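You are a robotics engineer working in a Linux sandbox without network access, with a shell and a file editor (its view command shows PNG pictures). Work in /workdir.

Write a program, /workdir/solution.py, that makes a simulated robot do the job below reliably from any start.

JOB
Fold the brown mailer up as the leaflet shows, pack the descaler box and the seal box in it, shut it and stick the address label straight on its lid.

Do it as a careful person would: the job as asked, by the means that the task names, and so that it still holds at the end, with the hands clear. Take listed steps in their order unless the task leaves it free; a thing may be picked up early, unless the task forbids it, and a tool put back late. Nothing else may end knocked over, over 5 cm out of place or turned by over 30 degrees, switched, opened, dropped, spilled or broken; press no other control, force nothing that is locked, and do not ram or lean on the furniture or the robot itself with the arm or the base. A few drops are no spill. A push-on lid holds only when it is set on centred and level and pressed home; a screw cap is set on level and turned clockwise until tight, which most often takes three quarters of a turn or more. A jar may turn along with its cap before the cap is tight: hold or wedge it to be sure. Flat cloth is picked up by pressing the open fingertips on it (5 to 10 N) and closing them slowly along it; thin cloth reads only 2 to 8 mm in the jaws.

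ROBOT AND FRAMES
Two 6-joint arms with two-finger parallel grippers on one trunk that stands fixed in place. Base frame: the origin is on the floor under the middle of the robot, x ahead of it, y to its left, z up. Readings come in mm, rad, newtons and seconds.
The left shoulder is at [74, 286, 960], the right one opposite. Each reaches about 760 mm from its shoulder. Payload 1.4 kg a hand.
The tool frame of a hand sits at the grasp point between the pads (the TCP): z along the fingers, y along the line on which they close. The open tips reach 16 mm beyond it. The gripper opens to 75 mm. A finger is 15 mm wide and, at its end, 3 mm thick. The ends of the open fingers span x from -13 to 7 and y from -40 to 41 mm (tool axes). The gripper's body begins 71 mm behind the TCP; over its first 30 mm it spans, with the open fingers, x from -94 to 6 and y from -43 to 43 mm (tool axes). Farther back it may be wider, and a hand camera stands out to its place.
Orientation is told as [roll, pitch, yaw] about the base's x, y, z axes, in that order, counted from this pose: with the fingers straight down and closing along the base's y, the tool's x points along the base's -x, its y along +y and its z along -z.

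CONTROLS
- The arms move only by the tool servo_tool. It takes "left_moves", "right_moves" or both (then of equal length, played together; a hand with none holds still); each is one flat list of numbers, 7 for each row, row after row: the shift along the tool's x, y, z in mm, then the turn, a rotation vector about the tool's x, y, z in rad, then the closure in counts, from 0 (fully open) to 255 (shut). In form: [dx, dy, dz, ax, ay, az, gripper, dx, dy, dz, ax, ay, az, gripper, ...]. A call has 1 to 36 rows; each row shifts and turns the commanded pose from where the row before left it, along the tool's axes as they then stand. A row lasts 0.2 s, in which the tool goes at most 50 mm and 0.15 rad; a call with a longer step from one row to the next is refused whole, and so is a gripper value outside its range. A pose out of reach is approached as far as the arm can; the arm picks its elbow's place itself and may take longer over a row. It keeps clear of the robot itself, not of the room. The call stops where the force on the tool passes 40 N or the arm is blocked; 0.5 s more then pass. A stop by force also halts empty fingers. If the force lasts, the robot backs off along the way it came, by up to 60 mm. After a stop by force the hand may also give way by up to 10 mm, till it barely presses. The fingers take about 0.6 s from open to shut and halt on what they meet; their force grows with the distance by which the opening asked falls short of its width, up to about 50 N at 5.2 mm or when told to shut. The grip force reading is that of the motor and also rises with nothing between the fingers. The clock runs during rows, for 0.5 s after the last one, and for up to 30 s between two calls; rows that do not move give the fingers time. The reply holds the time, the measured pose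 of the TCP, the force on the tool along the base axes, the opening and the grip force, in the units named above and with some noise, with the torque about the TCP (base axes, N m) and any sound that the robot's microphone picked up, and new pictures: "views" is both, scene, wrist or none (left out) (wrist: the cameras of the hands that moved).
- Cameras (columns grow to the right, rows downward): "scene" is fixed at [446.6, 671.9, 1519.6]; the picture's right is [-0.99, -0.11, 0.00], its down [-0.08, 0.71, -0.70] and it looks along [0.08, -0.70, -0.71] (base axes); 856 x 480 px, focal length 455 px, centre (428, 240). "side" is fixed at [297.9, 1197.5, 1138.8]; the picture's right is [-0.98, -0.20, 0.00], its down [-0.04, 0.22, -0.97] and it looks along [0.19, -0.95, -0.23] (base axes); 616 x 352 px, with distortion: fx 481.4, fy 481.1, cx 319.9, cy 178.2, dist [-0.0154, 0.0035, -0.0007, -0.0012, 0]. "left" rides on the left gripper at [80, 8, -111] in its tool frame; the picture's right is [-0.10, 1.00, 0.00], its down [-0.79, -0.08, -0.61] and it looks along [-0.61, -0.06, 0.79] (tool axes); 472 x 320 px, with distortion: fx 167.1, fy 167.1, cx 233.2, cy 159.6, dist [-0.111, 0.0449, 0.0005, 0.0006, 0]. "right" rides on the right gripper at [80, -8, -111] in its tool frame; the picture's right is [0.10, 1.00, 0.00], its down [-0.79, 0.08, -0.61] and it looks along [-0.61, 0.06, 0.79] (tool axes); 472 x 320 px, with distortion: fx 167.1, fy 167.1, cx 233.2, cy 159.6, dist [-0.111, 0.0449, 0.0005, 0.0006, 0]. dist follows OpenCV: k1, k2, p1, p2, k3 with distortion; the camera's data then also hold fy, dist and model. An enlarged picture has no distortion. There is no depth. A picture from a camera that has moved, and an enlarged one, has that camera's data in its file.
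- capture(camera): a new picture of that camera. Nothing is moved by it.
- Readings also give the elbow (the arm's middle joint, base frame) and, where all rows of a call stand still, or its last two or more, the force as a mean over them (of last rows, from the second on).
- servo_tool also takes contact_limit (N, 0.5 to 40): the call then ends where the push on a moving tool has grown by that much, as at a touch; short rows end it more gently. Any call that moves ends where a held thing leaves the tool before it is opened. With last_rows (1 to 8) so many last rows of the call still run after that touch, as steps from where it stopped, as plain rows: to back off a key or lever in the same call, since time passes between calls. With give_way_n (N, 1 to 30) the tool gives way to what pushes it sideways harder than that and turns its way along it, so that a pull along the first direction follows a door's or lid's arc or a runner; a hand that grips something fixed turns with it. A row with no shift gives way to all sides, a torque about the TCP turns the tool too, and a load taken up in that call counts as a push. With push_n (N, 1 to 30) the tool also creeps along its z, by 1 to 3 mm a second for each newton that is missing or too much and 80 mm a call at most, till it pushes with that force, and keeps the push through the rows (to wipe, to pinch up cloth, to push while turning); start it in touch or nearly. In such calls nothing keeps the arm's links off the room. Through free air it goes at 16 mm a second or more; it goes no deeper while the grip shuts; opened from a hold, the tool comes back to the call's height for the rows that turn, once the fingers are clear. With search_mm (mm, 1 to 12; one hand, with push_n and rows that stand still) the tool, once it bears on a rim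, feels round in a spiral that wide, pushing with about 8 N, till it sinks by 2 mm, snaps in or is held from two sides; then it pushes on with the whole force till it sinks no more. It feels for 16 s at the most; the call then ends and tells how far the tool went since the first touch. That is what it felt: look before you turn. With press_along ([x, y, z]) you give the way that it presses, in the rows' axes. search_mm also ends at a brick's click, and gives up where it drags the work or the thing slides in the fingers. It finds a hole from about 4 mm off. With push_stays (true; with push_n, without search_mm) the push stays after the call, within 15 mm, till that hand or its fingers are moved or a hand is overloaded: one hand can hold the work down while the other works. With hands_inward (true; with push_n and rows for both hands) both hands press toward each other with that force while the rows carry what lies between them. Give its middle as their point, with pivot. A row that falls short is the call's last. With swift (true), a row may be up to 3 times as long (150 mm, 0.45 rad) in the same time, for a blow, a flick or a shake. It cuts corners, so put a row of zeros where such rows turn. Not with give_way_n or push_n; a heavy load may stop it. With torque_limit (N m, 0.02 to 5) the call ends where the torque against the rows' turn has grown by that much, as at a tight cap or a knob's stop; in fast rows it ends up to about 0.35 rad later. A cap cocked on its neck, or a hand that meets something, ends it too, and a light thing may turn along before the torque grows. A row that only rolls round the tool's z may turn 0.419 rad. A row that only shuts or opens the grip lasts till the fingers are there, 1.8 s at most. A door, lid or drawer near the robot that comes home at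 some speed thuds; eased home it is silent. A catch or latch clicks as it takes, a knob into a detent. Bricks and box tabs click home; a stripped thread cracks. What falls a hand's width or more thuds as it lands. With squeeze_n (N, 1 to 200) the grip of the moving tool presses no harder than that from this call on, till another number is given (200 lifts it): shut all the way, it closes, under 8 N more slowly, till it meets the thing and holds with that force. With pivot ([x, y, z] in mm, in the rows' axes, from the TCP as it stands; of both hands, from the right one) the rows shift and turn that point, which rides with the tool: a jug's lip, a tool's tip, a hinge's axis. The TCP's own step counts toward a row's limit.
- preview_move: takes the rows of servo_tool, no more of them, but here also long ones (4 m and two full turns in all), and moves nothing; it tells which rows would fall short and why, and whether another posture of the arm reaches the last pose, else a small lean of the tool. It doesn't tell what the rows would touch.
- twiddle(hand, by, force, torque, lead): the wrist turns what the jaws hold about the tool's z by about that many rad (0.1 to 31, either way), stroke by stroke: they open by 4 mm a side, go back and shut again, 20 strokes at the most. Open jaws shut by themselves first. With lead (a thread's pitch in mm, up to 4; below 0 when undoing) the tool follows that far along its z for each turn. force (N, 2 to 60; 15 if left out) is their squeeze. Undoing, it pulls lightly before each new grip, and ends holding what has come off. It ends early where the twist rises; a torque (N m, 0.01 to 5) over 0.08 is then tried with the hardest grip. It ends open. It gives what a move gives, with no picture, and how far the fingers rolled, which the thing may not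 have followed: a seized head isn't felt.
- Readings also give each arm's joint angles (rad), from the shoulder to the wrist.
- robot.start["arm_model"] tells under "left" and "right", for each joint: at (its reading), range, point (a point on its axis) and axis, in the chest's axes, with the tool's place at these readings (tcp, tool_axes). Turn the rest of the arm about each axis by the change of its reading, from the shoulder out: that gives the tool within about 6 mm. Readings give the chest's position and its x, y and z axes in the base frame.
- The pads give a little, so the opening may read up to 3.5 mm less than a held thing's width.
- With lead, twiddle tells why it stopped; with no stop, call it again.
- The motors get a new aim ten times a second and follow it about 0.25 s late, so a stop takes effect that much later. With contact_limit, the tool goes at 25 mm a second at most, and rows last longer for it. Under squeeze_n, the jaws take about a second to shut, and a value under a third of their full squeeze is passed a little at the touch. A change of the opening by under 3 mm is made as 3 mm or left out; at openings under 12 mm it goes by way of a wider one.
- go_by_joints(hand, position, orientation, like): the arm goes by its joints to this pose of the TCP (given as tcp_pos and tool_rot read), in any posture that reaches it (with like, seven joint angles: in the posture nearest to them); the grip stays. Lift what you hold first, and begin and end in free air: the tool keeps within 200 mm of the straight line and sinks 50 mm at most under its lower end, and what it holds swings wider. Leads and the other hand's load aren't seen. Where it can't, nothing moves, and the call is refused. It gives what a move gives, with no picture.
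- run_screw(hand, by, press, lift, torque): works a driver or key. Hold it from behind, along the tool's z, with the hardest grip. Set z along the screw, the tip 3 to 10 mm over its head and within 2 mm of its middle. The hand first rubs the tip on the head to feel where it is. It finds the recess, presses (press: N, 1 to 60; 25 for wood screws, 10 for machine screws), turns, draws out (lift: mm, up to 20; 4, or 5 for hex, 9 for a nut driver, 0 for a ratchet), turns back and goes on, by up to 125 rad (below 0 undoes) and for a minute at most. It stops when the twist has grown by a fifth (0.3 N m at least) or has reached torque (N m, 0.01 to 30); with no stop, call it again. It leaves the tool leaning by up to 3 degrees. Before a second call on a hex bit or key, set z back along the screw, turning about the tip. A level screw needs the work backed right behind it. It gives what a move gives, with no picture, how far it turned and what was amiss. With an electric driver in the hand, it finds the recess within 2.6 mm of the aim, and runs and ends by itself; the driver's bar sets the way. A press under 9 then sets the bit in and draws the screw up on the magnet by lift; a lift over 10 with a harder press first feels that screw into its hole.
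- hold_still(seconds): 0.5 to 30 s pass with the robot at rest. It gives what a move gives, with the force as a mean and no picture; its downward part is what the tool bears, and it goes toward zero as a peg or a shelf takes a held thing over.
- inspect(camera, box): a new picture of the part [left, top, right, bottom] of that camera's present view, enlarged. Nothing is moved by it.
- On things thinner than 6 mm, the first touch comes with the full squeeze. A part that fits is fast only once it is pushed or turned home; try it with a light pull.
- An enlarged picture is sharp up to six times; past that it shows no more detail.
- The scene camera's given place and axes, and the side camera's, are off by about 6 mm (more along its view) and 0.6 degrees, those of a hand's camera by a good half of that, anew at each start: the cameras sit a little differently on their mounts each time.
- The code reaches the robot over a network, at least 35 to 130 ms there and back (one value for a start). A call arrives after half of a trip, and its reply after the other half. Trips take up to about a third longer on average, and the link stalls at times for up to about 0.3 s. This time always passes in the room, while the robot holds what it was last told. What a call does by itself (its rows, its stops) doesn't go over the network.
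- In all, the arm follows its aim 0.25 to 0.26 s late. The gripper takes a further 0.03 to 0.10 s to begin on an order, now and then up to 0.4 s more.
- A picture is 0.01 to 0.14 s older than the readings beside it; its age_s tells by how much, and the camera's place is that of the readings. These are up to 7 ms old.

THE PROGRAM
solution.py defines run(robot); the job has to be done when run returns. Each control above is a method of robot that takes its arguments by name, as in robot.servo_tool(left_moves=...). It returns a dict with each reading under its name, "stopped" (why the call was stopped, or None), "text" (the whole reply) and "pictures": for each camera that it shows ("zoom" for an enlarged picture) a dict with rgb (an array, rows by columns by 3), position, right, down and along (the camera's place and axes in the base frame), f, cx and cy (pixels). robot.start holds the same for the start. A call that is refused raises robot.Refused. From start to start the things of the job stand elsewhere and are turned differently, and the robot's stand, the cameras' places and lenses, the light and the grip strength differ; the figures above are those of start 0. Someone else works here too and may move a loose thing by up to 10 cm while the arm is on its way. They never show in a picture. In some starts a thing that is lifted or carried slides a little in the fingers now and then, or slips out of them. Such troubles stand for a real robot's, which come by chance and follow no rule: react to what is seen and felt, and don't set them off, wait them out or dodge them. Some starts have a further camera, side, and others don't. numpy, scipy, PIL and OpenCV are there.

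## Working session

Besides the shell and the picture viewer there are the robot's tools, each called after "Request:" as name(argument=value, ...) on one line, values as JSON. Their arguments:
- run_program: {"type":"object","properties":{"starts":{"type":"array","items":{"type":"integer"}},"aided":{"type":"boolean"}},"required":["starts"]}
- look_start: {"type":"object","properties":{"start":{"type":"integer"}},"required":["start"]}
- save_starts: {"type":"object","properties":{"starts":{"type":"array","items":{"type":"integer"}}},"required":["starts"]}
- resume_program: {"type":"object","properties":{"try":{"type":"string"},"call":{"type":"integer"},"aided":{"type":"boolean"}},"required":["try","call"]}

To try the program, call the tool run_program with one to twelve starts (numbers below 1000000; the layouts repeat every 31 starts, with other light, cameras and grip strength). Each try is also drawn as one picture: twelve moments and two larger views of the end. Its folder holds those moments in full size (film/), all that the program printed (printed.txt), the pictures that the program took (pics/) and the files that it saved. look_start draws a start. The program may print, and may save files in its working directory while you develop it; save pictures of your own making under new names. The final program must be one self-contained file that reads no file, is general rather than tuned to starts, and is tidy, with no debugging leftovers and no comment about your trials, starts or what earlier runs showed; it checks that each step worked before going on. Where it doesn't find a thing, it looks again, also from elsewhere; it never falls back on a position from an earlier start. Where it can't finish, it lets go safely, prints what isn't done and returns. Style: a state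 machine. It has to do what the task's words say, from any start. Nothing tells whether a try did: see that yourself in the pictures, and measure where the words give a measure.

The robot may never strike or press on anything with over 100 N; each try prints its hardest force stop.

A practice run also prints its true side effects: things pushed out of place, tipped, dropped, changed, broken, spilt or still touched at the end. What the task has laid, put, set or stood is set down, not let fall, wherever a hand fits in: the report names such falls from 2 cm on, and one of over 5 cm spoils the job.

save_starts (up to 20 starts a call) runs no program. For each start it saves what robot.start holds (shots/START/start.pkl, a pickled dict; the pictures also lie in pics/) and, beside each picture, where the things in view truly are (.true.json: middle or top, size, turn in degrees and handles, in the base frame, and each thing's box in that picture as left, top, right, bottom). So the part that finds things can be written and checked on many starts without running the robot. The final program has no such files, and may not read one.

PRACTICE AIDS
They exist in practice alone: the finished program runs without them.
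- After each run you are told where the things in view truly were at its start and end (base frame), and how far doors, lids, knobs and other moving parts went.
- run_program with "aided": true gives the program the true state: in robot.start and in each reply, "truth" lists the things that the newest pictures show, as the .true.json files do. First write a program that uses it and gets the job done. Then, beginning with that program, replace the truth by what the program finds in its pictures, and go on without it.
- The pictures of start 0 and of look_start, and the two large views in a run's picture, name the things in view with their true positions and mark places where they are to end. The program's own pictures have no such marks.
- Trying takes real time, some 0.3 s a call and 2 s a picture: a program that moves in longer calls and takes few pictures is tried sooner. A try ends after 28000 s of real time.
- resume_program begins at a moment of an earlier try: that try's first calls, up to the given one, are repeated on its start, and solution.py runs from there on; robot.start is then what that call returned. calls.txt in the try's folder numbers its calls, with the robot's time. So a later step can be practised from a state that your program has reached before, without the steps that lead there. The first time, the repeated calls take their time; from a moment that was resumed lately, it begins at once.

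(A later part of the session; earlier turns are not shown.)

```bash
cd /workdir && cat src/mailer.py src/skills.py src/dev.py
```

```text
from geometry import *

# ---------------------------------------------------------------- the mailer
# Its own axes: u to its right, v toward its lid, from the middle of its floor.

CARD = 3.0
WALL = 63.0
HALF_DEPTH, HALF_WIDTH, EAR_HINGE, WING_HINGE = 61.5, 98.3, 94.8, 87.0
LID_HINGE, FLAP_HINGE, FLAP_EDGE, SIDE_EDGE = 124.4, 244.6, 303.0, 230.3
SIGN = {"left": -1, "right": 1}


def symmetric(half):
    return half + [(-u, v) for u, v in half[::-1]]


def panel_table():
    """name: (parent, a point of the hinge, the way in which the panel lies from it, corners)"""
    ear = [(EAR_HINGE, 64.5), (149, 64.5), (153, 68.5), (153, 106), (129, 120), (EAR_HINGE, 122)]
    wing = [(WING_HINGE, 128), (100, 131), (115, 140), (130, 158), (142, 178), (142, 220), (WING_HINGE, 238)]
    panels = {
        "floor": (None, (0, 0), Y, symmetric([(HALF_WIDTH, -HALF_DEPTH), (HALF_WIDTH, HALF_DEPTH)])),
        "front": ("floor", (0, -HALF_DEPTH), -Y, symmetric([(95, -LID_HINGE), (95, -HALF_DEPTH)])),
        "back": ("floor", (0, HALF_DEPTH), Y, symmetric([(95, HALF_DEPTH), (95, LID_HINGE)])),
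        "lid": ("back", (0, LID_HINGE), Y, symmetric([(88, LID_HINGE), (88, FLAP_HINGE)])),
        "flap": ("lid", (0, FLAP_HINGE), Y, symmetric([(83, FLAP_HINGE), (83, 283), (77, 297), (63, FLAP_EDGE)])),
    }
    for side, s in SIGN.items():
        for name, parent, hinge, corners in (
                ("front ear", "front", EAR_HINGE, [(u, -v) for u, v in ear[::-1]]),
                ("back ear", "back", EAR_HINGE, ear),
                ("wing", "lid", WING_HINGE, wing),
                ("outer", "floor", HALF_WIDTH, [(HALF_WIDTH, -63), (161.4, -63), (161.4, 63), (HALF_WIDTH, 63)]),
                ("rim", f"{side} outer", 161.4, [(161.4, -59), (168.2, -59), (168.2, 59), (161.4, 59)]),
                ("inner", f"{side} rim", 168.2, [(168.2, -59), (230, -56), (230, 56), (168.2, 59)])):
            panels[f"{side} {name}"] = parent, (s * hinge, 0), s * X, [(s * u, v) for u, v in corners[::s]]
    return panels


PANELS = panel_table()


def crease_length(panel):
    _, _, outward, corners = PANELS[panel]
    return np.ptp(np.array(corners) @ np.cross(outward, Z)[:2])


def panel_poses(angles):
    """For each panel the turn and shift that take its points from the flat blank to the folded mailer."""
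    poses = {}
    for name, (parent, hinge, outward, _) in PANELS.items():
        turn, shift = poses.get(parent, (np.eye(3), np.zeros(3)))
        fold, pivot = about(np.cross(outward, Z), angles.get(name, 0.0)), vec(*hinge, CARD / 2)
        poses[name] = turn @ fold, shift + turn @ (pivot - fold @ pivot)
    return poses


def blank_outline(step=3.0):
    """Points on the flat blank's upper edge, and the way along the edge (card on the left) at each."""
    lines = [[(11, -124.4), (95, -124.4)], [(95, -122), (129, -120), (153, -106), (153, -68.5)],
             [(168.2, -59), (230, -56), (230, -48)], [(230, -17), (230, 17)], [(230, 48), (230, 56), (168.2, 59)],
             [(153, 68.5), (153, 106), (129, 120), (105, 121.4)], [(115, 140), (130, 158), (142, 178), (142, 220), (90, 237)],
             [(83, 247), (83, 283), (77, 297), (63, 303), (0, 303)]]
    points, ways = [], []
    for line in lines + [[(-u, v) for u, v in line[::-1]] for line in lines]:
        for a, b in zip(line, line[1:]):
            a, b = vec(*a, CARD), vec(*b, CARD)
            count = max(1, int(np.linalg.norm(b - a) / step))
            points += [a + (b - a) * (i + 0.5) / count for i in range(count)]
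            ways += [unit(b - a)] * count
    return np.array(points), np.array(ways)
from seeing import *

# ---------------------------------------------------------------- what both hands know how to do

CREASE_MOMENT = 0.9  # N mm for each mm of a crease's length
U, V = X, Y
OTHER = {"left": "right", "right": "left"}
DETOURS = sorted((vec(aside, -lift, fold, lift - fold, 0, 0) for aside in (0, 0.3, 0.6) for lift in (0, 0.15, 0.3, 0.5, 0.75)
                  for fold in (0, 0.35, -0.3)), key=np.linalg.norm)


def leaning(along_u, along_v, flat_side):
    """Axes of a hand whose fingers point down and by so many degrees along u and v."""
    return tool_axes(vec(np.tan(np.radians(along_u)), np.tan(np.radians(along_v)), -1), flat_side)


def touching(point, axes, direction, gap=0.0, force=0.0, finger=None):
    """The goal in which the foremost part of the fingertips, or of the one on that side, meets a point and pushes."""
    sides = (-1, 1) if finger is None else (np.sign(axes[:, 1] @ finger),)
    corners = np.array([(x, s * (gap / 2 + y), TIP[2]) for x in (-7, 7) for s in sides for y in (0, 3)])
    lead = corners @ axes.T @ direction
    weights = np.exp(lead - lead.max())
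    return Goal(point, axes, gap, weights @ corners / weights.sum(), force * direction)


class Skills:
    def __init__(self, robot):
        self.hands = Hands(robot)
        self.eyes = Eyes(self.hands)
        self.mailer, self.held = None, None
        self.parking = {side: min((vec(-SIGN[side] * heading, 0.0, 1.65, 1.35, np.pi / 2, 0) for heading in (0.8, 1.2, 1.6, 2.0)),
                                  key=lambda joints: self.eyes.share_hidden(arm_spheres(side, joints, OPEN))) for side in SIGN}

    def clearance(self, side, joints, gap, things):
        """The least distance of an arm from the robot, the table, the things on the board and the spheres given."""
        spheres = arm_spheres(side, joints, gap)
        beside_board = np.hypot(np.maximum(spheres[:, 1] - 30, 0), np.maximum(spheres[:, 2] - TABLE - 90, 0))
        return min(gap_to_trunk(spheres), gap_between(spheres, things),
                   (np.minimum(spheres[:, 2] - TABLE, beside_board) - spheres[:, 3]).min())

    def swing(self, side, goal):
        """Takes a hand through free air, by way of the joints, with the least detour that keeps it clear."""
        arm, other = self.hands[side], self.hands[OTHER[side]]
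        things = arm_spheres(other.side, other.joints + other.errors[:6], other.gap)
        if self.mailer:
            things = np.vstack([things, self.mailer.spheres()])
        start, end, share = arm.joints_for(arm.goal), arm.joints_for(goal), np.linspace(0, 1, 13)[:, None]
        gap, best = max(arm.gap, goal.gap), (-np.inf, None)
        for detour in DETOURS:
            path = start + (end - start) * share + np.sin(np.pi * share) * detour * [-SIGN[side], 1, 1, 1, 1, 1]
            path[1:-1] = np.clip(path[1:-1], JOINT_LOW + 0.08, JOINT_HIGH - 0.08)
            gaps = np.array([self.clearance(side, joints + arm.errors[:6], gap, things) for joints in path])
            spare = (gaps - np.minimum(20, np.minimum(gaps[0] + 60 * share, gaps[-1] + 60 * (1 - share))[:, 0] - 3)).min()
            best = max(best, (spare, path), key=lambda pair: pair[0])
            if spare >= 0:
                break
        arm.trim = np.zeros(6)
        count = 2 if abs(end - start).max() < 0.9 else 1
        self.hands.move(speed=240, turn=42, **{side: [arm.goal_at(joints, gap=goal.gap) for joints in best[1][count:-1:count]] + [goal]})

    def park(self, *sides):
        for side in sides:
            self.swing(side, self.hands[side].goal_at(self.parking[side], gap=OPEN))

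    def look(self, doubts=(), drift=8.0):
        views = [self.eyes.scene_view(self.mailer.place(0, 30, 0), 300)] + [self.eyes.hand_view(side) for side in SIGN if abs(self.hands[side].joints - self.parking[side]).max() > 0.2]
        self.mailer, share, sure = fit_mailer(views, self.mailer, dict(doubts), drift)
        if self.held:
            self.note_hold(*self.held[:2])
        return views, share, sure

    def note_hold(self, side, spot):
        """Notes where a spot of the floor, and the mailer's heading, lie in the hand that holds it."""
        position, axes = self.hands[side].pose()
        self.held = side, spot, (self.mailer.place(spot) - position) @ axes, self.mailer.place.axes[:, 0] @ axes

    def follow(self):
        """Takes the mailer's place from the hand that holds it."""
        side, spot, point, heading = self.held
        position, axes = self.hands[side].pose()
        yaw = self.mailer.place.yaw + wrap(np.degrees(np.arctan2(*(axes @ heading)[1::-1])) - self.mailer.place.yaw)
        self.mailer.place = Frame(*(position + axes @ point - about(Z, yaw) @ spot)[:2], yaw)

    def pin(self, side, point, axes, force=14.0, gap=0.0, above=90.0):
        """Presses the fingertips down on a point."""
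        hands, goal = self.hands, touching(point, axes, -Z, gap, force)
        free = goal.but(force=(0, 0, 0))
        self.swing(side, free.shifted(above * unit(Z - axes[:, 2])))
        hands.move(speed=100, **{side: free.shifted(6 * Z)})
        hands.settle(side, within=2)
        hands.move(speed=50, **{side: goal})

    def drag(self, side, target):
        """Draws the mailer along with the hand that pins it."""
        arm, place = self.hands[side], self.mailer.place
        pinned = arm.goal.shifted(target - place.origin)
        self.hands.move(speed=80, **{side: [arm.goal.but(force=-6 * Z), pinned.but(force=2.6 * unit(target - place.origin) - 6 * Z)]})
        self.hands.settle(side, pressed=[Z], within=2)
        self.hands.move(**{side: pinned})
        self.mailer.place = Frame(*target[:2], place.yaw)

    def lift_off(self, side, way=None):
        """Takes the strain off an arm, sideways first, and draws the hand back."""
        arm = self.hands[side]
        free = Goal(*arm.pose(), arm.goal.gap, np.zeros(3)).held_at(arm.goal.at)
        way = 90 * unit(Z - free.axes[:, 2]) if way is None else way
        arm.trim = np.zeros(6)
        self.hands.move(speed=100, **{side: [free.but(force=Z * min(0, arm.goal.force[2]))] * 2 + [free, free.shifted(way)]})

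    def scoop(self, side, panel, edge, axes, degrees, push, gap=OPEN, follow=1.0, curl=0.0):
        """Lifts a panel off the table: the pad of one open finger presses against its edge and rises with it."""
        hands, place = self.hands, self.mailer.place
        _, hinge, outward, _ = PANELS[panel]
        hinge = place(*(vec(*edge) - outward[:2] * ((vec(*edge) - hinge) @ outward[:2])), CARD / 2)
        outward = place.axes @ outward
        lowest = touching(hinge, axes, -Z, gap).at
        at = vec(lowest[0], np.sign(axes[:, 1] @ outward) * gap / 2, TIP[2])
        goal = Goal(place(*edge, max(0, (axes @ (at - lowest))[2])), axes, gap, at)
        beside = goal.shifted(7 * outward)
        self.swing(side, beside.shifted(60 * unit(Z - axes[:, 2])))
        hands.move(speed=100, **{side: beside.shifted(8 * Z)})
        hands.settle(side, within=1.5)
        hands.move(speed=40, **{side: [beside.but(force=-3 * Z), goal.but(force=-3 * Z - push * outward)]})
        self.show("on edge", side)
        lift, crease = CREASE_MOMENT * crease_length(panel) / np.linalg.norm(goal.point - hinge), np.cross(outward, Z)
        path = []
        for angle in np.linspace(0, degrees, 7)[1:]:
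            turn = about(crease, angle)
            point = hinge + turn @ (goal.point - hinge) * (1 - curl * (angle / degrees) ** 2)
            force = turn @ ((1 + lift * min(1, angle / 15)) * Z - push * outward)
            path.append(goal.but(point=point, axes=about(crease, follow * angle) @ axes, force=force))
        hands.move(speed=200, turn=42, **{side: path})
        self.show("scooped", side)
        eased = hands[side].goal.but(force=(0, 0, 0))
        hands.move(speed=60, **{side: [eased, eased.shifted(turn @ (25 * outward + 10 * Z))]})

    def pushing(self, panel, spot, axes, angle, gap=0.0, off=0.0, finger=None):
        """The goal in which the fingertips hold a panel at an angle by a spot on its underside, or stand off from it."""
        _, hinge, outward, _ = PANELS[panel]
        turn, shift = Mailer(self.mailer.place, {**self.mailer.angles, panel: angle}).poses()[panel]
        force = 0.0 if off else CREASE_MOMENT * crease_length(panel) / ((vec(*spot) - hinge) @ outward[:2])
        return touching(turn @ vec(*spot, -off) + shift, axes, turn[:, 2], gap, force, finger)

    def calibration_goals(self, side, count):
        """Postures, as unlike each other as can be, from which the hand's camera sees the blank."""
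        arm, place, choices = self.hands[side], self.mailer.place, []
        dice = np.random.default_rng(0)
        while len(choices) < 150:
            point = place(dice.uniform(-170, 130), dice.uniform(-170, 200), dice.uniform(45, 130))
            axes = rotation(vec(dice.uniform(-0.9, 0.9), dice.uniform(-0.8, 0.3), 0)) @ about(Z, dice.uniform(-150, 150)) @ tool_axes(-Z, -X)
            goal = Goal(point, axes, OPEN)
            eye, look = goal.position + axes @ CAMERA_PLACE[side], axes @ CAMERA_AXES[side][:, 2]
            if look[2] > -0.55 or np.linalg.norm(eye + look * (TABLE - eye[2]) / look[2] - place(0, 50, 0)) > 150:
                continue
            joints = arm.joints_for(goal)
            spheres = arm_spheres(side, joints, OPEN)
            floor = TABLE + np.where(spheres[:, 1] < 90, 115, 35)
            if joint_room(joints) > 0.15 and gap_to_trunk(spheres) > 30 and (spheres[:, 2] - spheres[:, 3] > floor).all():
                choices.append((joints, goal))
        weight = vec(2, 1.5, 1, 1, 1.3, 0.5)
        chosen = [min(choices, key=lambda choice: abs(choice[0][4] - np.pi / 2) + abs(choice[0][5]) - 2 * joint_room(choice[0]))]
        while len(chosen) < count:
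            chosen.append(max(choices, key=lambda choice: min(np.linalg.norm((choice[0] - c[0]) * weight) for c in chosen)))
        return [chosen[0][1]] + [goal for _, goal in sorted(chosen[1:], key=lambda choice: choice[0][5])]

    def calibrate(self):
        hands, eyes = self.hands, self.eyes
        scene = eyes.scene_view(self.mailer.place(0, 70, 0), 330)
        in_scene, score = find_blank(scene.camera)
        place, sightings, mounts = in_scene, [], {}
        self.mailer = Mailer(place)
        for side in SIGN:
            arm, shots = hands[side], []
            goals = self.calibration_goals(side, 11)
            for goal in goals:
                self.swing(side, goal)
                hands.wait()
                camera = eyes.picture(side)
                shots.append((camera, joints_of_picture(arm, camera)))
            self.park(side)
            brightest = shots[0][0].placed(np.zeros(3), np.eye(3))
            brightest.image = np.percentile([camera.image for camera, _ in shots], 75, axis=0)
            mounts[side] = fit_mount(side, brightest)
            if mounts[side] is None:
                raise Trouble(f"the {side} hand's fingers were not seen")
            hidden = hand_mask(in_hand(brightest, side, mounts[side]), OPEN)
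            for camera, joints in shots:
                pivot = arm.pose_at(joints, arm.errors)[0]
                found = locate_camera(true_camera(arm, camera, joints, arm.errors), place, hidden, pivot)
                if found:
                    seen = found[0].placed(place.local(found[0].position), place.axes.T @ found[0].axes)
                    sightings.append((side, joints, place.local(pivot), seen, found[1]))
                    place, misses = fit_arms(hands, sightings, mounts, place)
            if sum(sighting[0] == side for sighting in sightings) < 7 or np.median(misses) > 2.5:
                raise Trouble(f"the {side} arm could not be measured against the blank")
        self.misses = misses
        pivot = in_scene.origin
        rough = np.r_[place.origin - pivot, 0, 0, np.radians(place.yaw - in_scene.yaw)]
        points, ways = blank_outline()
        moved = scene.camera.moved(rough, pivot)
        fit = fit_camera(moved, scene.warmth, place(points), ways @ place.axes.T, place.origin,
                         vec(3, 3, 10, 0.012, 0.012, 0.005), (6, 4, 3, 2), scene.hidden)
        true, given = moved.moved(fit[0], place.origin), eyes.scene
        eyes.scene_error = np.r_[true.position - given.position, rotation_vector(true.axes @ scene.camera.axes.T @ rotation(eyes.scene_error[0][3:]))], given.position
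        self.mailer = Mailer(place)
"""experiment helpers: a spying robot, checkpoints for resume, dry runs"""
import pickle,glob,os,sys,traceback,json
from job import *
np.set_printoptions(precision=1,suppress=True,linewidth=200)
SHORT={'front wall':'F','back wall':'B','right front ear':'rfe','left front ear':'lfe','right back ear':'rbe','left back ear':'lbe','right outer wall':'RO','left outer wall':'LO','right wall top':'RT','left wall top':'LT','right inner wall':'RI','left inner wall':'LI','lid':'LID','tuck flap':'TF','right lid wing':'rw','left lid wing':'lw'}
KNOWN={'stopped','text','time_s','pictures','truth','chest position','chest axes'}
class Spy:
    def __init__(s,robot): s.robot=robot;s.start=dict(robot.start);s.start['pictures']={'scene':pickle.load(open('/workdir/shots/0/start.pkl','rb'))['pictures']['scene'],**robot.start.get('pictures',{})};s.n=0;s.truth=robot.start.get('truth');s.Refused=robot.Refused;s.last=robot.start;s.log=[];s.known={}
    def __getattr__(s,name):
        def call(**k):
            r=getattr(s.robot,name)(**k);s.n+=1
            if r.get('truth'): s.truth=r['truth'];s.known.update(s.things())
            if 'left_tcp_pos' in r:
                s.last=r;extra={k:v for k,v in r.items() if k not in KNOWN and not k.startswith(('left_','right_')) and 'joints allow' not in k}
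                if extra: print('   #%d extra'%s.n,extra)
            s.log.append((s.n,name,s.angles(),r.get('time_s')))
            return r
        return call
    def things(s):
        t=s.truth;t=t['things'] if isinstance(t,dict) else t
        return {x['name']:x for x in t or []}
    def angles(s):
        now=s.things();th={**s.known,**now};m=th.get('brown mailer',{})
        return '%s y%d%s '%(','.join(str(int(v)) for v in m.get('centre',[])),m.get('yaw',0),' t%d'%m['tilt'] if m.get('tilt') else '')+' '.join('%s%s%d'%(SHORT.get(n[13:],n[13:]),'=' if n in now else '?',t['now']) for n,t in sorted(th.items()) if 'now' in t and abs(t['now'])>=1)
class Dev(Job):
    dry=False
    def __init__(s,robot):
        s.spy=Spy(robot);Job.__init__(s,s.spy);s.spy.wrenches=[];take=s.hands.take
        def spying(reply):
            s.spy.wrenches+=[(s.spy.n-1,h,a.aim.copy(),a.joints.copy(),a.wrench) for h,a in s.hands.arms.items() if hasattr(a,'wrench')];return take(reply)
        s.hands.take=spying
    def show(s,tag,*sides):
        o='#%d %s'%(s.spy.n,tag);f=lambda v:','.join('%.0f'%x for x in v)
        for h in sides:
            a=s.hands[h];M=s.mailer.place.axes if s.mailer else np.eye(3);o+=' |%s e%s F%s'%(h[0],f(-a.miss()[:3]@M),f(a.push()@M))+' o%.0f'%np.linalg.norm(arm_points(h,a.aim)[0]-arm_points(h,a.joints)[0])+(' g%.1f'%a.gap if abs(a.gap-a.goal.gap)>1.5 else '')
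        print(o,'|',s.spy.angles())
    def seen(s,tag=''):
        m=s.mailer;print('   seen',tag,m.place.origin[:2],'%.1f'%m.place.yaw,' '.join('%s=%.0f'%(''.join(w[0] for w in n.split()) if ' ' in n else n,a) for n,a in m.angles.items() if abs(a)>=1))
    def look(s,*a,tag='',**k):
        if s.dry: return
        views,share,sure=Job.look(s,*a,**k);s.seen(tag+' q%.2f'%share+''.join(' ~%.0f'%v for v in sure.values()));s.overlay(views,'v');return views,share,sure
    def checkpoint(s,name):
        if s.dry: return
        st={k:v for k,v in vars(s).items() if k not in('spy','hands','eyes')}
        pickle.dump((s.spy.n,st,s.hands.arms,{k:v for k,v in vars(s.eyes).items() if k not in('hands','robot')}),open('cp_%s.pkl'%name,'wb'));print('checkpoint',name,'call',s.spy.n)
    def mark(s,name):
        s.show('MARK '+name);s.checkpoint(name);s.reached=name
    def restore(s,run,name):
        s.spy.n,st,s.hands.arms,ey=pickle.load(open(glob.glob('/workdir/runs/%s*/cp_%s.pkl'%(run,name))[0],'rb'));st.pop('dry',0);st.pop('touching',0);vars(s).update(st);vars(s.eyes).update(ey)
        if s.dry: return s.spy.robot.set(s.hands.arms)
        for h,a in s.hands.arms.items():
            a.read(s.spy.start)
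            if np.linalg.norm(a.push()+a.wrench[:3])>7: g=a.goal;print('DESYNC',h,a.push(),a.wrench[:3]);a.resync();a.holding or s.hands.move(**{h:g})
    def snap(s,cam='scene',centre=None,half=220):
        if s.dry: return
        if cam in SIGN: return s.eyes.picture(cam)
        c=s.eyes.scene if cam=='scene' else s.cams.get(cam) or Camera(pickle.load(open('/workdir/shots/0/start.pkl','rb'))['pictures']['side'])
        P=s.mailer.place(0,0,50) if centre is None else centre;x,y=c.project(P);h=half/((P-c.position)@c.axes[:,2])*c.focal[0];H,W=c.image.shape[:2]
        s.spy.inspect(camera=cam,box=[int(max(0,x-h*1.3)),int(max(0,y-h)),int(min(W,x+h*1.3)),int(min(H,y+h))])
    def overlay(s,views,name):
        for i,v in enumerate(views):
            im=np.ascontiguousarray(np.uint8(v.camera.image[...,::-1]));k=2 if im.shape[1]<500 else 1;im=cv2.resize(im,None,fx=k,fy=k)
            for p in v.camera.project(s.mailer.edges()[0][::2]): cv2.circle(im,tuple(int(x) for x in np.clip((p+.5)*k,-9,5000)),0,(0,0,255),-1)
            cv2.imwrite('ov_%04d_%s%d.png'%(s.spy.n,name,i),im)
def experiment(f,quiet=False):
    def run(robot):
        d=Dev(robot);d.dry=getattr(robot,'dry',False) is True
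        d.cams={k:Camera(v) for k,v in robot.start.get('pictures',{}).items() if k in('scene','side')}
        out=sys.stdout
        if quiet and not d.dry: sys.stdout=open('log.txt','w')
        try: f(d)
        except Trouble as e:
            msg='TROUBLE %s %s'%(e,[l.strip().split(', line ')[-1] for l in traceback.format_exc().split('\n') if 'File' in l][1:-1]);print(msg)
            if sys.stdout is not out: print(msg,file=out)
            d.show('trouble','left','right');d.snap()
        finally:
            sys.stdout.flush();sys.stdout=out
            if quiet: print('reached',getattr(d,'reached',None))
            if not d.dry: pickle.dump(d.spy.log,open('log.pkl','wb'));pickle.dump(d.spy.wrenches,open('wrench.pkl','wb'))
    return run
def quietly(f): return experiment(f,True)
```

```bash
cd /workdir && cat src/cameras.py src/seeing.py
```

```text
from arms import *
from mailer import *

# ---------------------------------------------------------------- cameras


class Camera:
    """A picture and the place from which it was taken."""

    def __init__(self, picture):
        self.image = picture["rgb"].astype(np.float32)
        self.position = vec(*picture["position"])
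        u, _, vt = np.linalg.svd(np.array([picture["right"], picture["down"], picture["along"]], float).T)
        self.axes = u @ vt
        self.focal = vec(picture["f"], picture.get("fy", picture["f"]))
        self.centre = vec(picture["cx"], picture["cy"]) - 0.5
        self.lens = np.zeros(5) if picture.get("dist") is None else vec(*picture["dist"])

    def placed(self, position, axes):
        other = object.__new__(Camera)
        vars(other).update(vars(self), position=position, axes=axes)
        return other

    def moved(self, change, pivot):
        turn = rotation(change[3:])
        return self.placed(pivot + turn @ (self.position - pivot) + change[:3], turn @ self.axes)

    def project(self, points):
        local = (points - self.position) @ self.axes
        depth = np.maximum(local[..., 2], 1e-3)
        x, y = local[..., 0] / depth, local[..., 1] / depth
        k1, k2, p1, p2, _ = self.lens
        r = np.minimum(x * x + y * y, 9)
        k = 1 + k1 * r + k2 * r * r
        return np.stack([x * k + 2 * p1 * x * y + p2 * (r + 2 * x * x),
                         y * k + p1 * (r + 2 * y * y) + 2 * p2 * x * y], -1) * self.focal + self.centre

    def shows(self, pixels, border=3):
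        return ((pixels > border) & (pixels < vec(*self.image.shape[1::-1]) - 1 - border)).all(-1)

    def normals(self, points, ways):
        """Pixels of edge points, and the picture's direction to the right of the way along the edge."""
        pixels = self.project(points)
        normals = (self.project(points + 0.1 * ways) - pixels)[:, ::-1] * [-1, 1]
        return pixels, normals / (np.linalg.norm(normals, axis=1, keepdims=True) + 1e-9)

    def warmth(self):
        return self.image[..., 0] - self.image[..., 2]

    def card(self):
        """How much each pixel looks like brown card: about 1 on card, 0 on the table and on dark things."""
        red, green, blue = cv2.GaussianBlur(self.image, (0, 0), 1).transpose(2, 0, 1)
        tint = (red - blue) / (red + green + blue + 30)
        browns = tint[(tint > 0.1) & (tint < 0.25)]
        level = np.percentile(browns, 70) if browns.size > 300 else 0.16
        return np.clip((tint - level + 0.1) / 0.05, 0, 1)

    def dark(self, grow=3):
        value = cv2.GaussianBlur(self.image.max(2), (0, 0), 1)
        return cv2.dilate(np.uint8(value < 0.42 * np.percentile(value, 85)), np.ones((2 * grow + 1,) * 2)) > 0


def sample(image, pixels):
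    return map_coordinates(image, [pixels[..., 1], pixels[..., 0]], order=1, mode="nearest")


def find_edges(image, pixels, normals, reach):
    """Along each normal, the place where the image falls most steeply, and how steeply."""
    steps = np.arange(-reach - 2, reach + 2.01, 0.5)
    line = pixels[:, None] + steps[:, None] * normals[:, None]
    beside = (normals[:, ::-1] * [1, -1])[:, None]
    fall = -2 * gaussian_filter1d(sum(sample(image, line + k * beside) for k in (-1, 0, 1)) / 3, 1.6, axis=1, order=1)
    best, rows = 4 + np.argmax(fall[:, 4:-4], 1), np.arange(len(pixels))
    a, b, c = (fall[rows, best + k] for k in (-1, 0, 1))
    offsets = steps[best] + 0.5 * np.clip(0.5 * (a - c) / np.minimum(a - 2 * b + c, -1e-6), -1, 1)
    return pixels + offsets[:, None] * normals, b


def fit_camera(camera, image, points, ways, pivot, spread, reaches, hidden):
    """The change of the camera's pose that lays known edges on those in the image, its covariance, and the share found."""
    change = np.zeros(6)
    for reach in reaches:
        pixels, normals = camera.moved(change, pivot).normals(points, ways)
        seen = camera.shows(pixels) & (sample(hidden, pixels) == 0)
        if seen.sum() < 40:
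            return None
        edges, fall = find_edges(image, pixels[seen], normals[seen], reach)
        clear = fall > 0.3 * np.percentile(fall, 75)
        used, edges, normals = points[seen][clear], edges[clear], normals[seen][clear]

        def misfit(x):
            return np.r_[((camera.moved(x, pivot).project(used) - edges) * normals).sum(1), 0.3 * x / spread]

        fit = least_squares(misfit, change, loss="cauchy", f_scale=max(0.3, reach / 6), x_scale=spread)
        change = fit.x
    return change, 0.25 * np.linalg.inv(fit.jac.T @ fit.jac), (abs(fit.fun[:-6]) < 0.6).sum() / seen.sum()


def on_table(camera, image, left, far, size, step, height=TABLE):
    """The image as seen from above: rows run toward the robot from x = far, columns to its right from y = left."""
    rows, columns = np.mgrid[:size[0], :size[1]]
    pixels = camera.project(np.stack([far - rows * step, left - columns * step, np.full(size, height)], -1)).astype(np.float32)
    return cv2.remap(image, pixels[..., 0], pixels[..., 1], cv2.INTER_LINEAR)


def find_blank(camera):
    """Where the flat blank lies, and how well its shape matches (about 1 at best)."""
    step, left, far, half = 5.0, 1050.0, 1150.0, 66
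    card = on_table(camera, camera.card(), left, far, (280, 340), step)
    best = (-1, None)
    for yaw in range(-180, 180, 3):
        shape = np.zeros((2 * half + 1,) * 2, np.float32)
        for *_, corners in PANELS.values():
            flat = np.array(corners) @ about(Z, yaw)[:2, :2].T
            cv2.fillPoly(shape, [np.int32(np.round(half - flat[:, ::-1] / step))], 1)
        ring = cv2.dilate(shape, np.ones((9, 9))) - shape
        _, score, _, (column, row) = cv2.minMaxLoc(cv2.matchTemplate(card, shape / shape.sum() - ring / ring.sum(), cv2.TM_CCORR))
        if score > best[0]:
            best = score, Frame(far - (row + half) * step, left - (column + half) * step, yaw)
    score, place = best
    points, ways = blank_outline()
    for reach in (5, 3, 2):
        pixels, normals = camera.normals(place(points), ways @ place.axes.T)
        edges, fall = find_edges(camera.warmth(), pixels, normals, reach)
        clear = camera.shows(pixels) & (fall > 0.3 * np.percentile(fall, 75))
        place = place.moved(*least_squares(lambda x: ((camera.project(place.moved(*x)(points)) - edges) * normals).sum(1)[clear],
                                           np.zeros(3), loss="soft_l1").x)
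    return place, score


# ---------------------------------------------------------------- calibration against the flat blank

CAMERA_PLACE = {"left": vec(80.3, 7.8, -111.6), "right": vec(80.3, -7.8, -110.5)}
CAMERA_AXES = {side: np.array([[0.0973 * s, 0.9953, 0], [-0.7871, 0.0769 * s, -0.6121], [-0.6092, 0.0596 * s, 0.7908]]).T
               for side, s in SIGN.items()}
FINGER_INSIDE = [(3, 37.5, 14.5), (-4, 37.5, 15.1), (-13, 37.5, 7.1), (-22, 37.5, -5.2), (-33, 37.5, -23.2), (-44, 37.5, -39.6)]
FINGER_OUTSIDE = [(7, 54.0, -38), (7, 48.4, -25), (7, 43.4, -12), (7, 41.9, -3), (7, 40.5, 5), (7, 38.8, 13)]
ERROR_SPREAD = vec(0.025, 0.015, 0.015, 0.04, 0.04, 0.04, 10, 2, 3, 0.008, 0.008, 0.6, 0.6, 0.8, 0.004, 0.004, 0.004)


def in_hand(camera, side, mount):
    """A hand's camera in the axes of its tool."""
    return camera.placed(CAMERA_PLACE[side], CAMERA_AXES[side]).moved(mount, TIP)


def joints_of_picture(arm, camera):
    axes = camera.axes @ CAMERA_AXES[arm.side].T
    return arm.bent(arm_joints(arm.side, camera.position - axes @ CAMERA_PLACE[arm.side], axes))


def true_camera(arm, camera, joints, errors):
    position, axes = arm.pose_at(joints, errors)
    local = in_hand(camera, arm.side, errors[11:])
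    return camera.placed(position + axes @ local.position, axes @ local.axes)


def hand_mask(camera, gap):
    """The pixels that a hand hides from its own camera, which is given in the tool's axes."""
    mask = np.zeros(camera.image.shape[:2], np.uint8)
    parts = [[(x, y, z) for x in (-94, 8) for y in (-46, 46) for z in (-101, -62)],
             [(x, y, z) for x in (-72, -14) for y in (-30, 30) for z in (-135, -100)]]
    for s in (-1, 1):
        parts.append([(x, s * (gap / 2 + y), z) for x, z, thick in ((7, 16, 3), (-7, 16, 3), (7, -55, 27), (-60, -40, 20), (7, -75, 27))
                      for y in (0, thick)])
    for part in parts:
        cv2.fillConvexPoly(mask, cv2.convexHull(np.int32(camera.project(np.array(part, float)).round())), 1)
    return cv2.dilate(mask, np.ones((7, 7)))


def fit_mount(side, camera):
    """How the camera sits on its hand, from the outline of the open fingers."""
    points, ways = [], []
    for line in map(np.array, (FINGER_INSIDE, FINGER_OUTSIDE)):
        for outline in (line[::-1], line * [1, -1, 1]):
            for a, b in zip(outline, outline[1:]):
                points += [a + (b - a) * t for t in (0.125, 0.375, 0.625, 0.875)]
                ways += [unit(b - a)] * 4
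    fit = fit_camera(in_hand(camera, side, np.zeros(6)), -camera.image.mean(2), np.array(points), -np.array(ways), TIP,
                     vec(3, 3, 4, 0.006, 0.006, 0.006), (9, 6, 4, 2, 2), np.zeros(camera.image.shape[:2], np.uint8))
    return fit[0] if fit and fit[2] > 0.7 else None


def locate_camera(camera, place, hidden, pivot):
    """Where a hand's camera truly is, from the flat blank in its picture: that pose and its covariance."""
    points, ways = blank_outline()
    points, ways = place(points), ways @ place.axes.T
    card, hidden = cv2.GaussianBlur(camera.card(), (0, 0), 2), np.uint8(hidden | camera.dark())
    best = (-np.inf, None)
    for pan in np.radians(np.arange(-9, 9.1, 1.5)):
        for tilt in np.radians(np.arange(-9, 9.1, 1.5)):
            trial = camera.placed(camera.position, camera.axes @ rotation([tilt, pan, 0]))
            pixels, normals = trial.normals(points, ways)
            seen = camera.shows(pixels) & (sample(hidden, pixels) == 0)
            score = (sample(card, pixels - 5 * normals) - sample(card, pixels + 5 * normals))[seen].sum()
            best = max(best, (score, trial), key=lambda pair: pair[0])
    fit = fit_camera(best[1], camera.warmth(), points, ways, pivot, vec(10, 10, 10, 0.05, 0.05, 0.05), (12, 8, 5, 3, 2), hidden)
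    return (best[1].moved(fit[0], pivot), fit[1]) if fit and fit[2] > 0.6 else None


def fit_arms(hands, sightings, mounts, place):
    """Sets the arms' errors so that they explain the sightings, each a camera's pose in the blank's axes.
    Returns where the blank then lies, and what remains unexplained of each sighting in mm."""
    slack = np.diag(vec(0.5, 0.5, 0.5, 0.002, 0.002, 0.002) ** 2)
    weights = [np.linalg.inv(np.linalg.cholesky(covariance + slack)) for *_, covariance in sightings]
    expected = np.concatenate([np.r_[np.zeros(11), mounts[side]] for side in mounts] + [np.zeros(3)])
    spread = np.r_[np.tile(ERROR_SPREAD, len(mounts)), 100, 100, 10]

    def misses(x):
        errors, blank = dict(zip(mounts, x[:-3].reshape(-1, 17))), place.moved(*x[-3:])
        for side, joints, pivot, seen, _ in sightings:
            model = true_camera(hands[side], seen, joints, errors[side])
            turn = blank.axes.T @ model.axes @ seen.axes.T
            shift = blank.local(model.position) + turn @ (pivot - seen.position) - pivot
            yield np.r_[blank.axes @ shift, blank.axes @ rotation_vector(turn)]

    start = np.concatenate([np.r_[hands[side].errors[:11], mounts[side]] for side in mounts] + [np.zeros(3)])
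    x = least_squares(lambda x: np.concatenate([w @ miss for w, miss in zip(weights, misses(x))] + [(x - expected) / spread]),
                      start, x_scale=spread, loss="soft_l1", f_scale=2.5, ftol=1e-4).x
    for side, errors in zip(mounts, x[:-3].reshape(-1, 17)):
        hands[side].errors = errors
    return place.moved(*x[-3:]), np.array([np.linalg.norm(miss[:3]) for miss in misses(x)])
from cameras import *

# ---------------------------------------------------------------- seeing the folded mailer


def panel_edges(step=4.0):
    """For each panel, points round the edge of both its faces, and the way along the edge at each."""
    edges = {}
    for name, (*_, corners) in PANELS.items():
        points, ways = [], []
        for a, b in zip(corners, corners[1:] + corners[:1]):
            a, b = vec(*a, 0), vec(*b, 0)
            count = max(1, int(np.linalg.norm(b - a) / step))
            points += [a + (b - a) * (i + 0.5) / count for i in range(count)]
            ways += [unit(b - a)] * count
        edges[name] = np.vstack([points, points + CARD * Z]), np.vstack([ways, ways])
    return edges


def panel_rings():
    """Each panel's outline, with enough points on it to bend in a wide lens."""
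    return {name: np.array([vec(*a, CARD / 2) + vec(*np.subtract(b, a), 0) * t
                            for a, b in zip(corners, corners[1:] + corners[:1]) for t in (0, 0.25, 0.5, 0.75)])
            for name, (*_, corners) in PANELS.items()}


def panel_grids(step=14.0):
    """Points spread over each panel."""
    grid = np.mgrid[-240:240:step, -130:310:step].reshape(2, -1).T
    return {name: np.vstack([RINGS[name]] + [vec(*p, CARD / 2) for p in grid if cv2.pointPolygonTest(np.float32(corners), p, False) > 0])
            for name, (*_, corners) in PANELS.items()}


EDGES, RINGS = panel_edges(), panel_rings()
GRIDS = panel_grids()


class Mailer:
    """Where the mailer lies and how far each of its creases is folded, in degrees."""

    def __init__(self, place, angles=()):
        self.place, self.angles = place, {**dict.fromkeys(PANELS, 0.0), **dict(angles)}

    def changed(self, change, names):
        return Mailer(self.place.moved(*change[:3]), {**self.angles, **{n: self.angles[n] + d for n, d in zip(names, change[3:])}})

    def folded(self, angles, place=None):
        return Mailer(place or self.place, {**self.angles, **angles})

    def gripping(self, panel, spot, skew, gap=0.0, flat_side=None):
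        """The goal with a spot of a panel between the pads. The fingers point toward its crease and along skew;
        unless told otherwise, their flat side faces away from skew."""
        turn, shift = self.poses()[panel]
        axes = tool_axes(skew - PANELS[panel][2], -skew if flat_side is None else flat_side)
        return Goal(turn @ vec(*spot, CARD / 2) + shift, turn @ axes, gap, np.zeros(3))

    def poses(self):
        return {name: (self.place.axes @ turn, self.place(shift)) for name, (turn, shift) in panel_poses(self.angles).items()}

    def point(self, panel, u, v, w=CARD / 2):
        turn, shift = self.poses()[panel]
        return turn @ vec(u, v, w) + shift

    def edges(self):
        poses = self.poses()
        return (np.vstack([EDGES[name][0] @ turn.T + shift for name, (turn, shift) in poses.items()]),
                np.vstack([EDGES[name][1] @ turn.T for name, (turn, _) in poses.items()]))

    def spheres(self):
        points = np.vstack([GRIDS[name] @ turn.T + shift for name, (turn, shift) in self.poses().items()])
        return np.c_[points, np.full(len(points), 3.0)]

    def silhouette(self, camera, scale=1.0, faces=(0,)):
        mask = np.zeros([int(n * scale) for n in camera.image.shape[:2]], np.uint8)
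        for name, (turn, shift) in self.poses().items():
            for w in faces:
                pixels = (camera.project((RINGS[name] + w * Z) @ turn.T + shift) + 0.5) * scale - 0.5
                cv2.fillPoly(mask, [np.int32(np.clip(pixels, -4000, 4000) * 16)], 1, shift=4)
        return mask


class View:
    """A camera in its true place, and which of its pixels the robot hides."""

    def __init__(self, camera, hidden):
        self.camera, self.hidden, self.warmth = camera, np.uint8(hidden), camera.warmth()
        self.scale = 200 / camera.image.shape[1]
        size = [int(n * self.scale) for n in camera.image.shape[1::-1]]
        self.votes = cv2.resize((camera.card() - 0.5) * (hidden == 0), size, interpolation=cv2.INTER_AREA)

    def agreement(self, mailer):
        return float((self.votes * mailer.silhouette(self.camera, self.scale)).sum())


def search_mailer(views, mailer, doubts, drift):
    """Moves the mailer and its doubtful creases, step by smaller step, till its silhouette covers the card best."""
    names = list(doubts)
    spread = vec(drift, drift, drift / 2.5, *doubts.values())
    change = np.zeros(len(spread))

    def merit(x):
        return sum(view.agreement(mailer.changed(x, names)) for view in views) - 2 * ((x / spread) ** 2).sum()

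    best = merit(change)
    for size in (1, 0.5, 0.25, 0.25, 0.12):
        for k in range(len(spread)):
            for trial in [change + np.eye(len(spread))[k] * spread[k] * size * t for t in (-2, -1, -0.5, 0.5, 1, 2)]:
                score = merit(trial)
                if score > best:
                    best, change = score, trial
    return change, spread


def fit_mailer(views, mailer, doubts, drift=8.0):
    """The mailer as the views show it, the share of its outline found, and how sure each doubtful crease now is."""
    names = list(doubts)
    change, spread = search_mailer(views, mailer, doubts, drift)
    for reach in (6, 4, 3, 2):
        guess, found, expected = mailer.changed(change, names), [], 0
        points, ways = guess.edges()
        for view in views:
            cover = guess.silhouette(view.camera, 2.0, (-CARD / 2, CARD / 2))
            pixels, normals = view.camera.normals(points, ways)
            normals *= np.where(sample(cover, 2 * (pixels + 3 * normals) + 0.5) > 0, -1, 1)[:, None]
            covered = [sample(cover, 2 * (pixels + k * normals) + 0.5) > 0 for k in (-3, 0.9, 2, 4)]
            seen = covered[0] & ~np.any(covered[1:], 0) & view.camera.shows(pixels) & (sample(view.hidden, pixels) == 0)
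            if seen.sum() > 10:
                edges, fall = find_edges(view.warmth, pixels[seen], normals[seen], reach)
                clear = fall > 0.2 * np.percentile(fall, 75)
                found.append((view.camera, np.flatnonzero(seen)[clear], edges[clear], normals[seen][clear]))
                expected += seen.sum()
        if not found:
            return mailer, 0.0, doubts

        def misfit(x):
            points = mailer.changed(x, names).edges()[0]
            return np.concatenate([((camera.project(points[used]) - edges) * normals).sum(1)
                                   for camera, used, edges, normals in found] + [x / spread])

        fit = least_squares(misfit, change, loss="cauchy", f_scale=max(0.7, reach / 4), x_scale=spread, ftol=1e-4)
        change = fit.x
    sure = 2 * np.sqrt(np.diag(np.linalg.pinv(fit.jac.T @ fit.jac)))[3:]
    return mailer.changed(change, names), (abs(fit.fun[:-len(spread)]) < 1.5).sum() / expected, dict(zip(names, sure))


class Eyes:
    """Takes pictures and puts their cameras in their true places."""

    def __init__(self, hands):
        self.hands, self.robot = hands, hands.robot
        self.scene = Camera(self.robot.start["pictures"]["scene"])
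        self.scene_error = np.zeros(6), self.scene.position

    def picture(self, name):
        return Camera(self.robot.capture(camera=name)["pictures"][name])

    def share_hidden(self, spheres):
        """How much of the table the spheres hide from the scene camera."""
        rays = np.mgrid[220:700:30, -400:500:30, TABLE:TABLE + 1].reshape(3, -1).T - self.scene.position
        rays /= np.linalg.norm(rays, axis=1, keepdims=True)
        centres = spheres[:, :3] - self.scene.position
        return ((centres**2).sum(1) - (rays @ centres.T) ** 2 < (spheres[:, 3] + 15) ** 2).any(1).mean()

    def robot_mask(self, camera, sides):
        mask = np.zeros(camera.image.shape[:2], np.uint8)
        for arm in (self.hands[side] for side in sides):
            for sphere in arm_spheres(arm.side, arm.joints + arm.errors[:6], arm.gap):
                centre = sphere[:3] + arm.errors[6:9]
                depth = (centre - camera.position) @ camera.axes[:, 2]
                if depth > 1.5 * sphere[3]:
                    radius = (sphere[3] + 5) / depth * camera.focal[0] + 2
                    cv2.circle(mask, [int(v) for v in camera.project(centre)], int(radius), 1, -1)
        return mask

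    def hand_view(self, side):
        arm, camera = self.hands[side], self.picture(side)
        true = true_camera(arm, camera, joints_of_picture(arm, camera), arm.errors)
        hidden = hand_mask(in_hand(camera, side, arm.errors[11:]), arm.gap) | self.robot_mask(true, set(SIGN) - {side})
        return View(true, hidden | camera.dark(2))

    def scene_view(self, centre=None, half=300.0):
        if centre is None:
            camera = self.picture("scene")
        else:
            given = self.scene.moved(*self.scene_error)
            pixels = given.project(centre + half * np.array([X, -X, Y, -Y, 0.8 * Z]))
            size = vec(*self.scene.image.shape[1::-1])
            box = np.r_[np.clip(pixels.min(0), 0, size - 40), np.clip(pixels.max(0), 40, size)]
            camera = Camera(self.robot.inspect(camera="scene", box=[int(v) for v in box])["pictures"]["zoom"])
        camera = camera.moved(*self.scene_error)
        return View(camera, self.robot_mask(camera, SIGN) | camera.dark(2))
```

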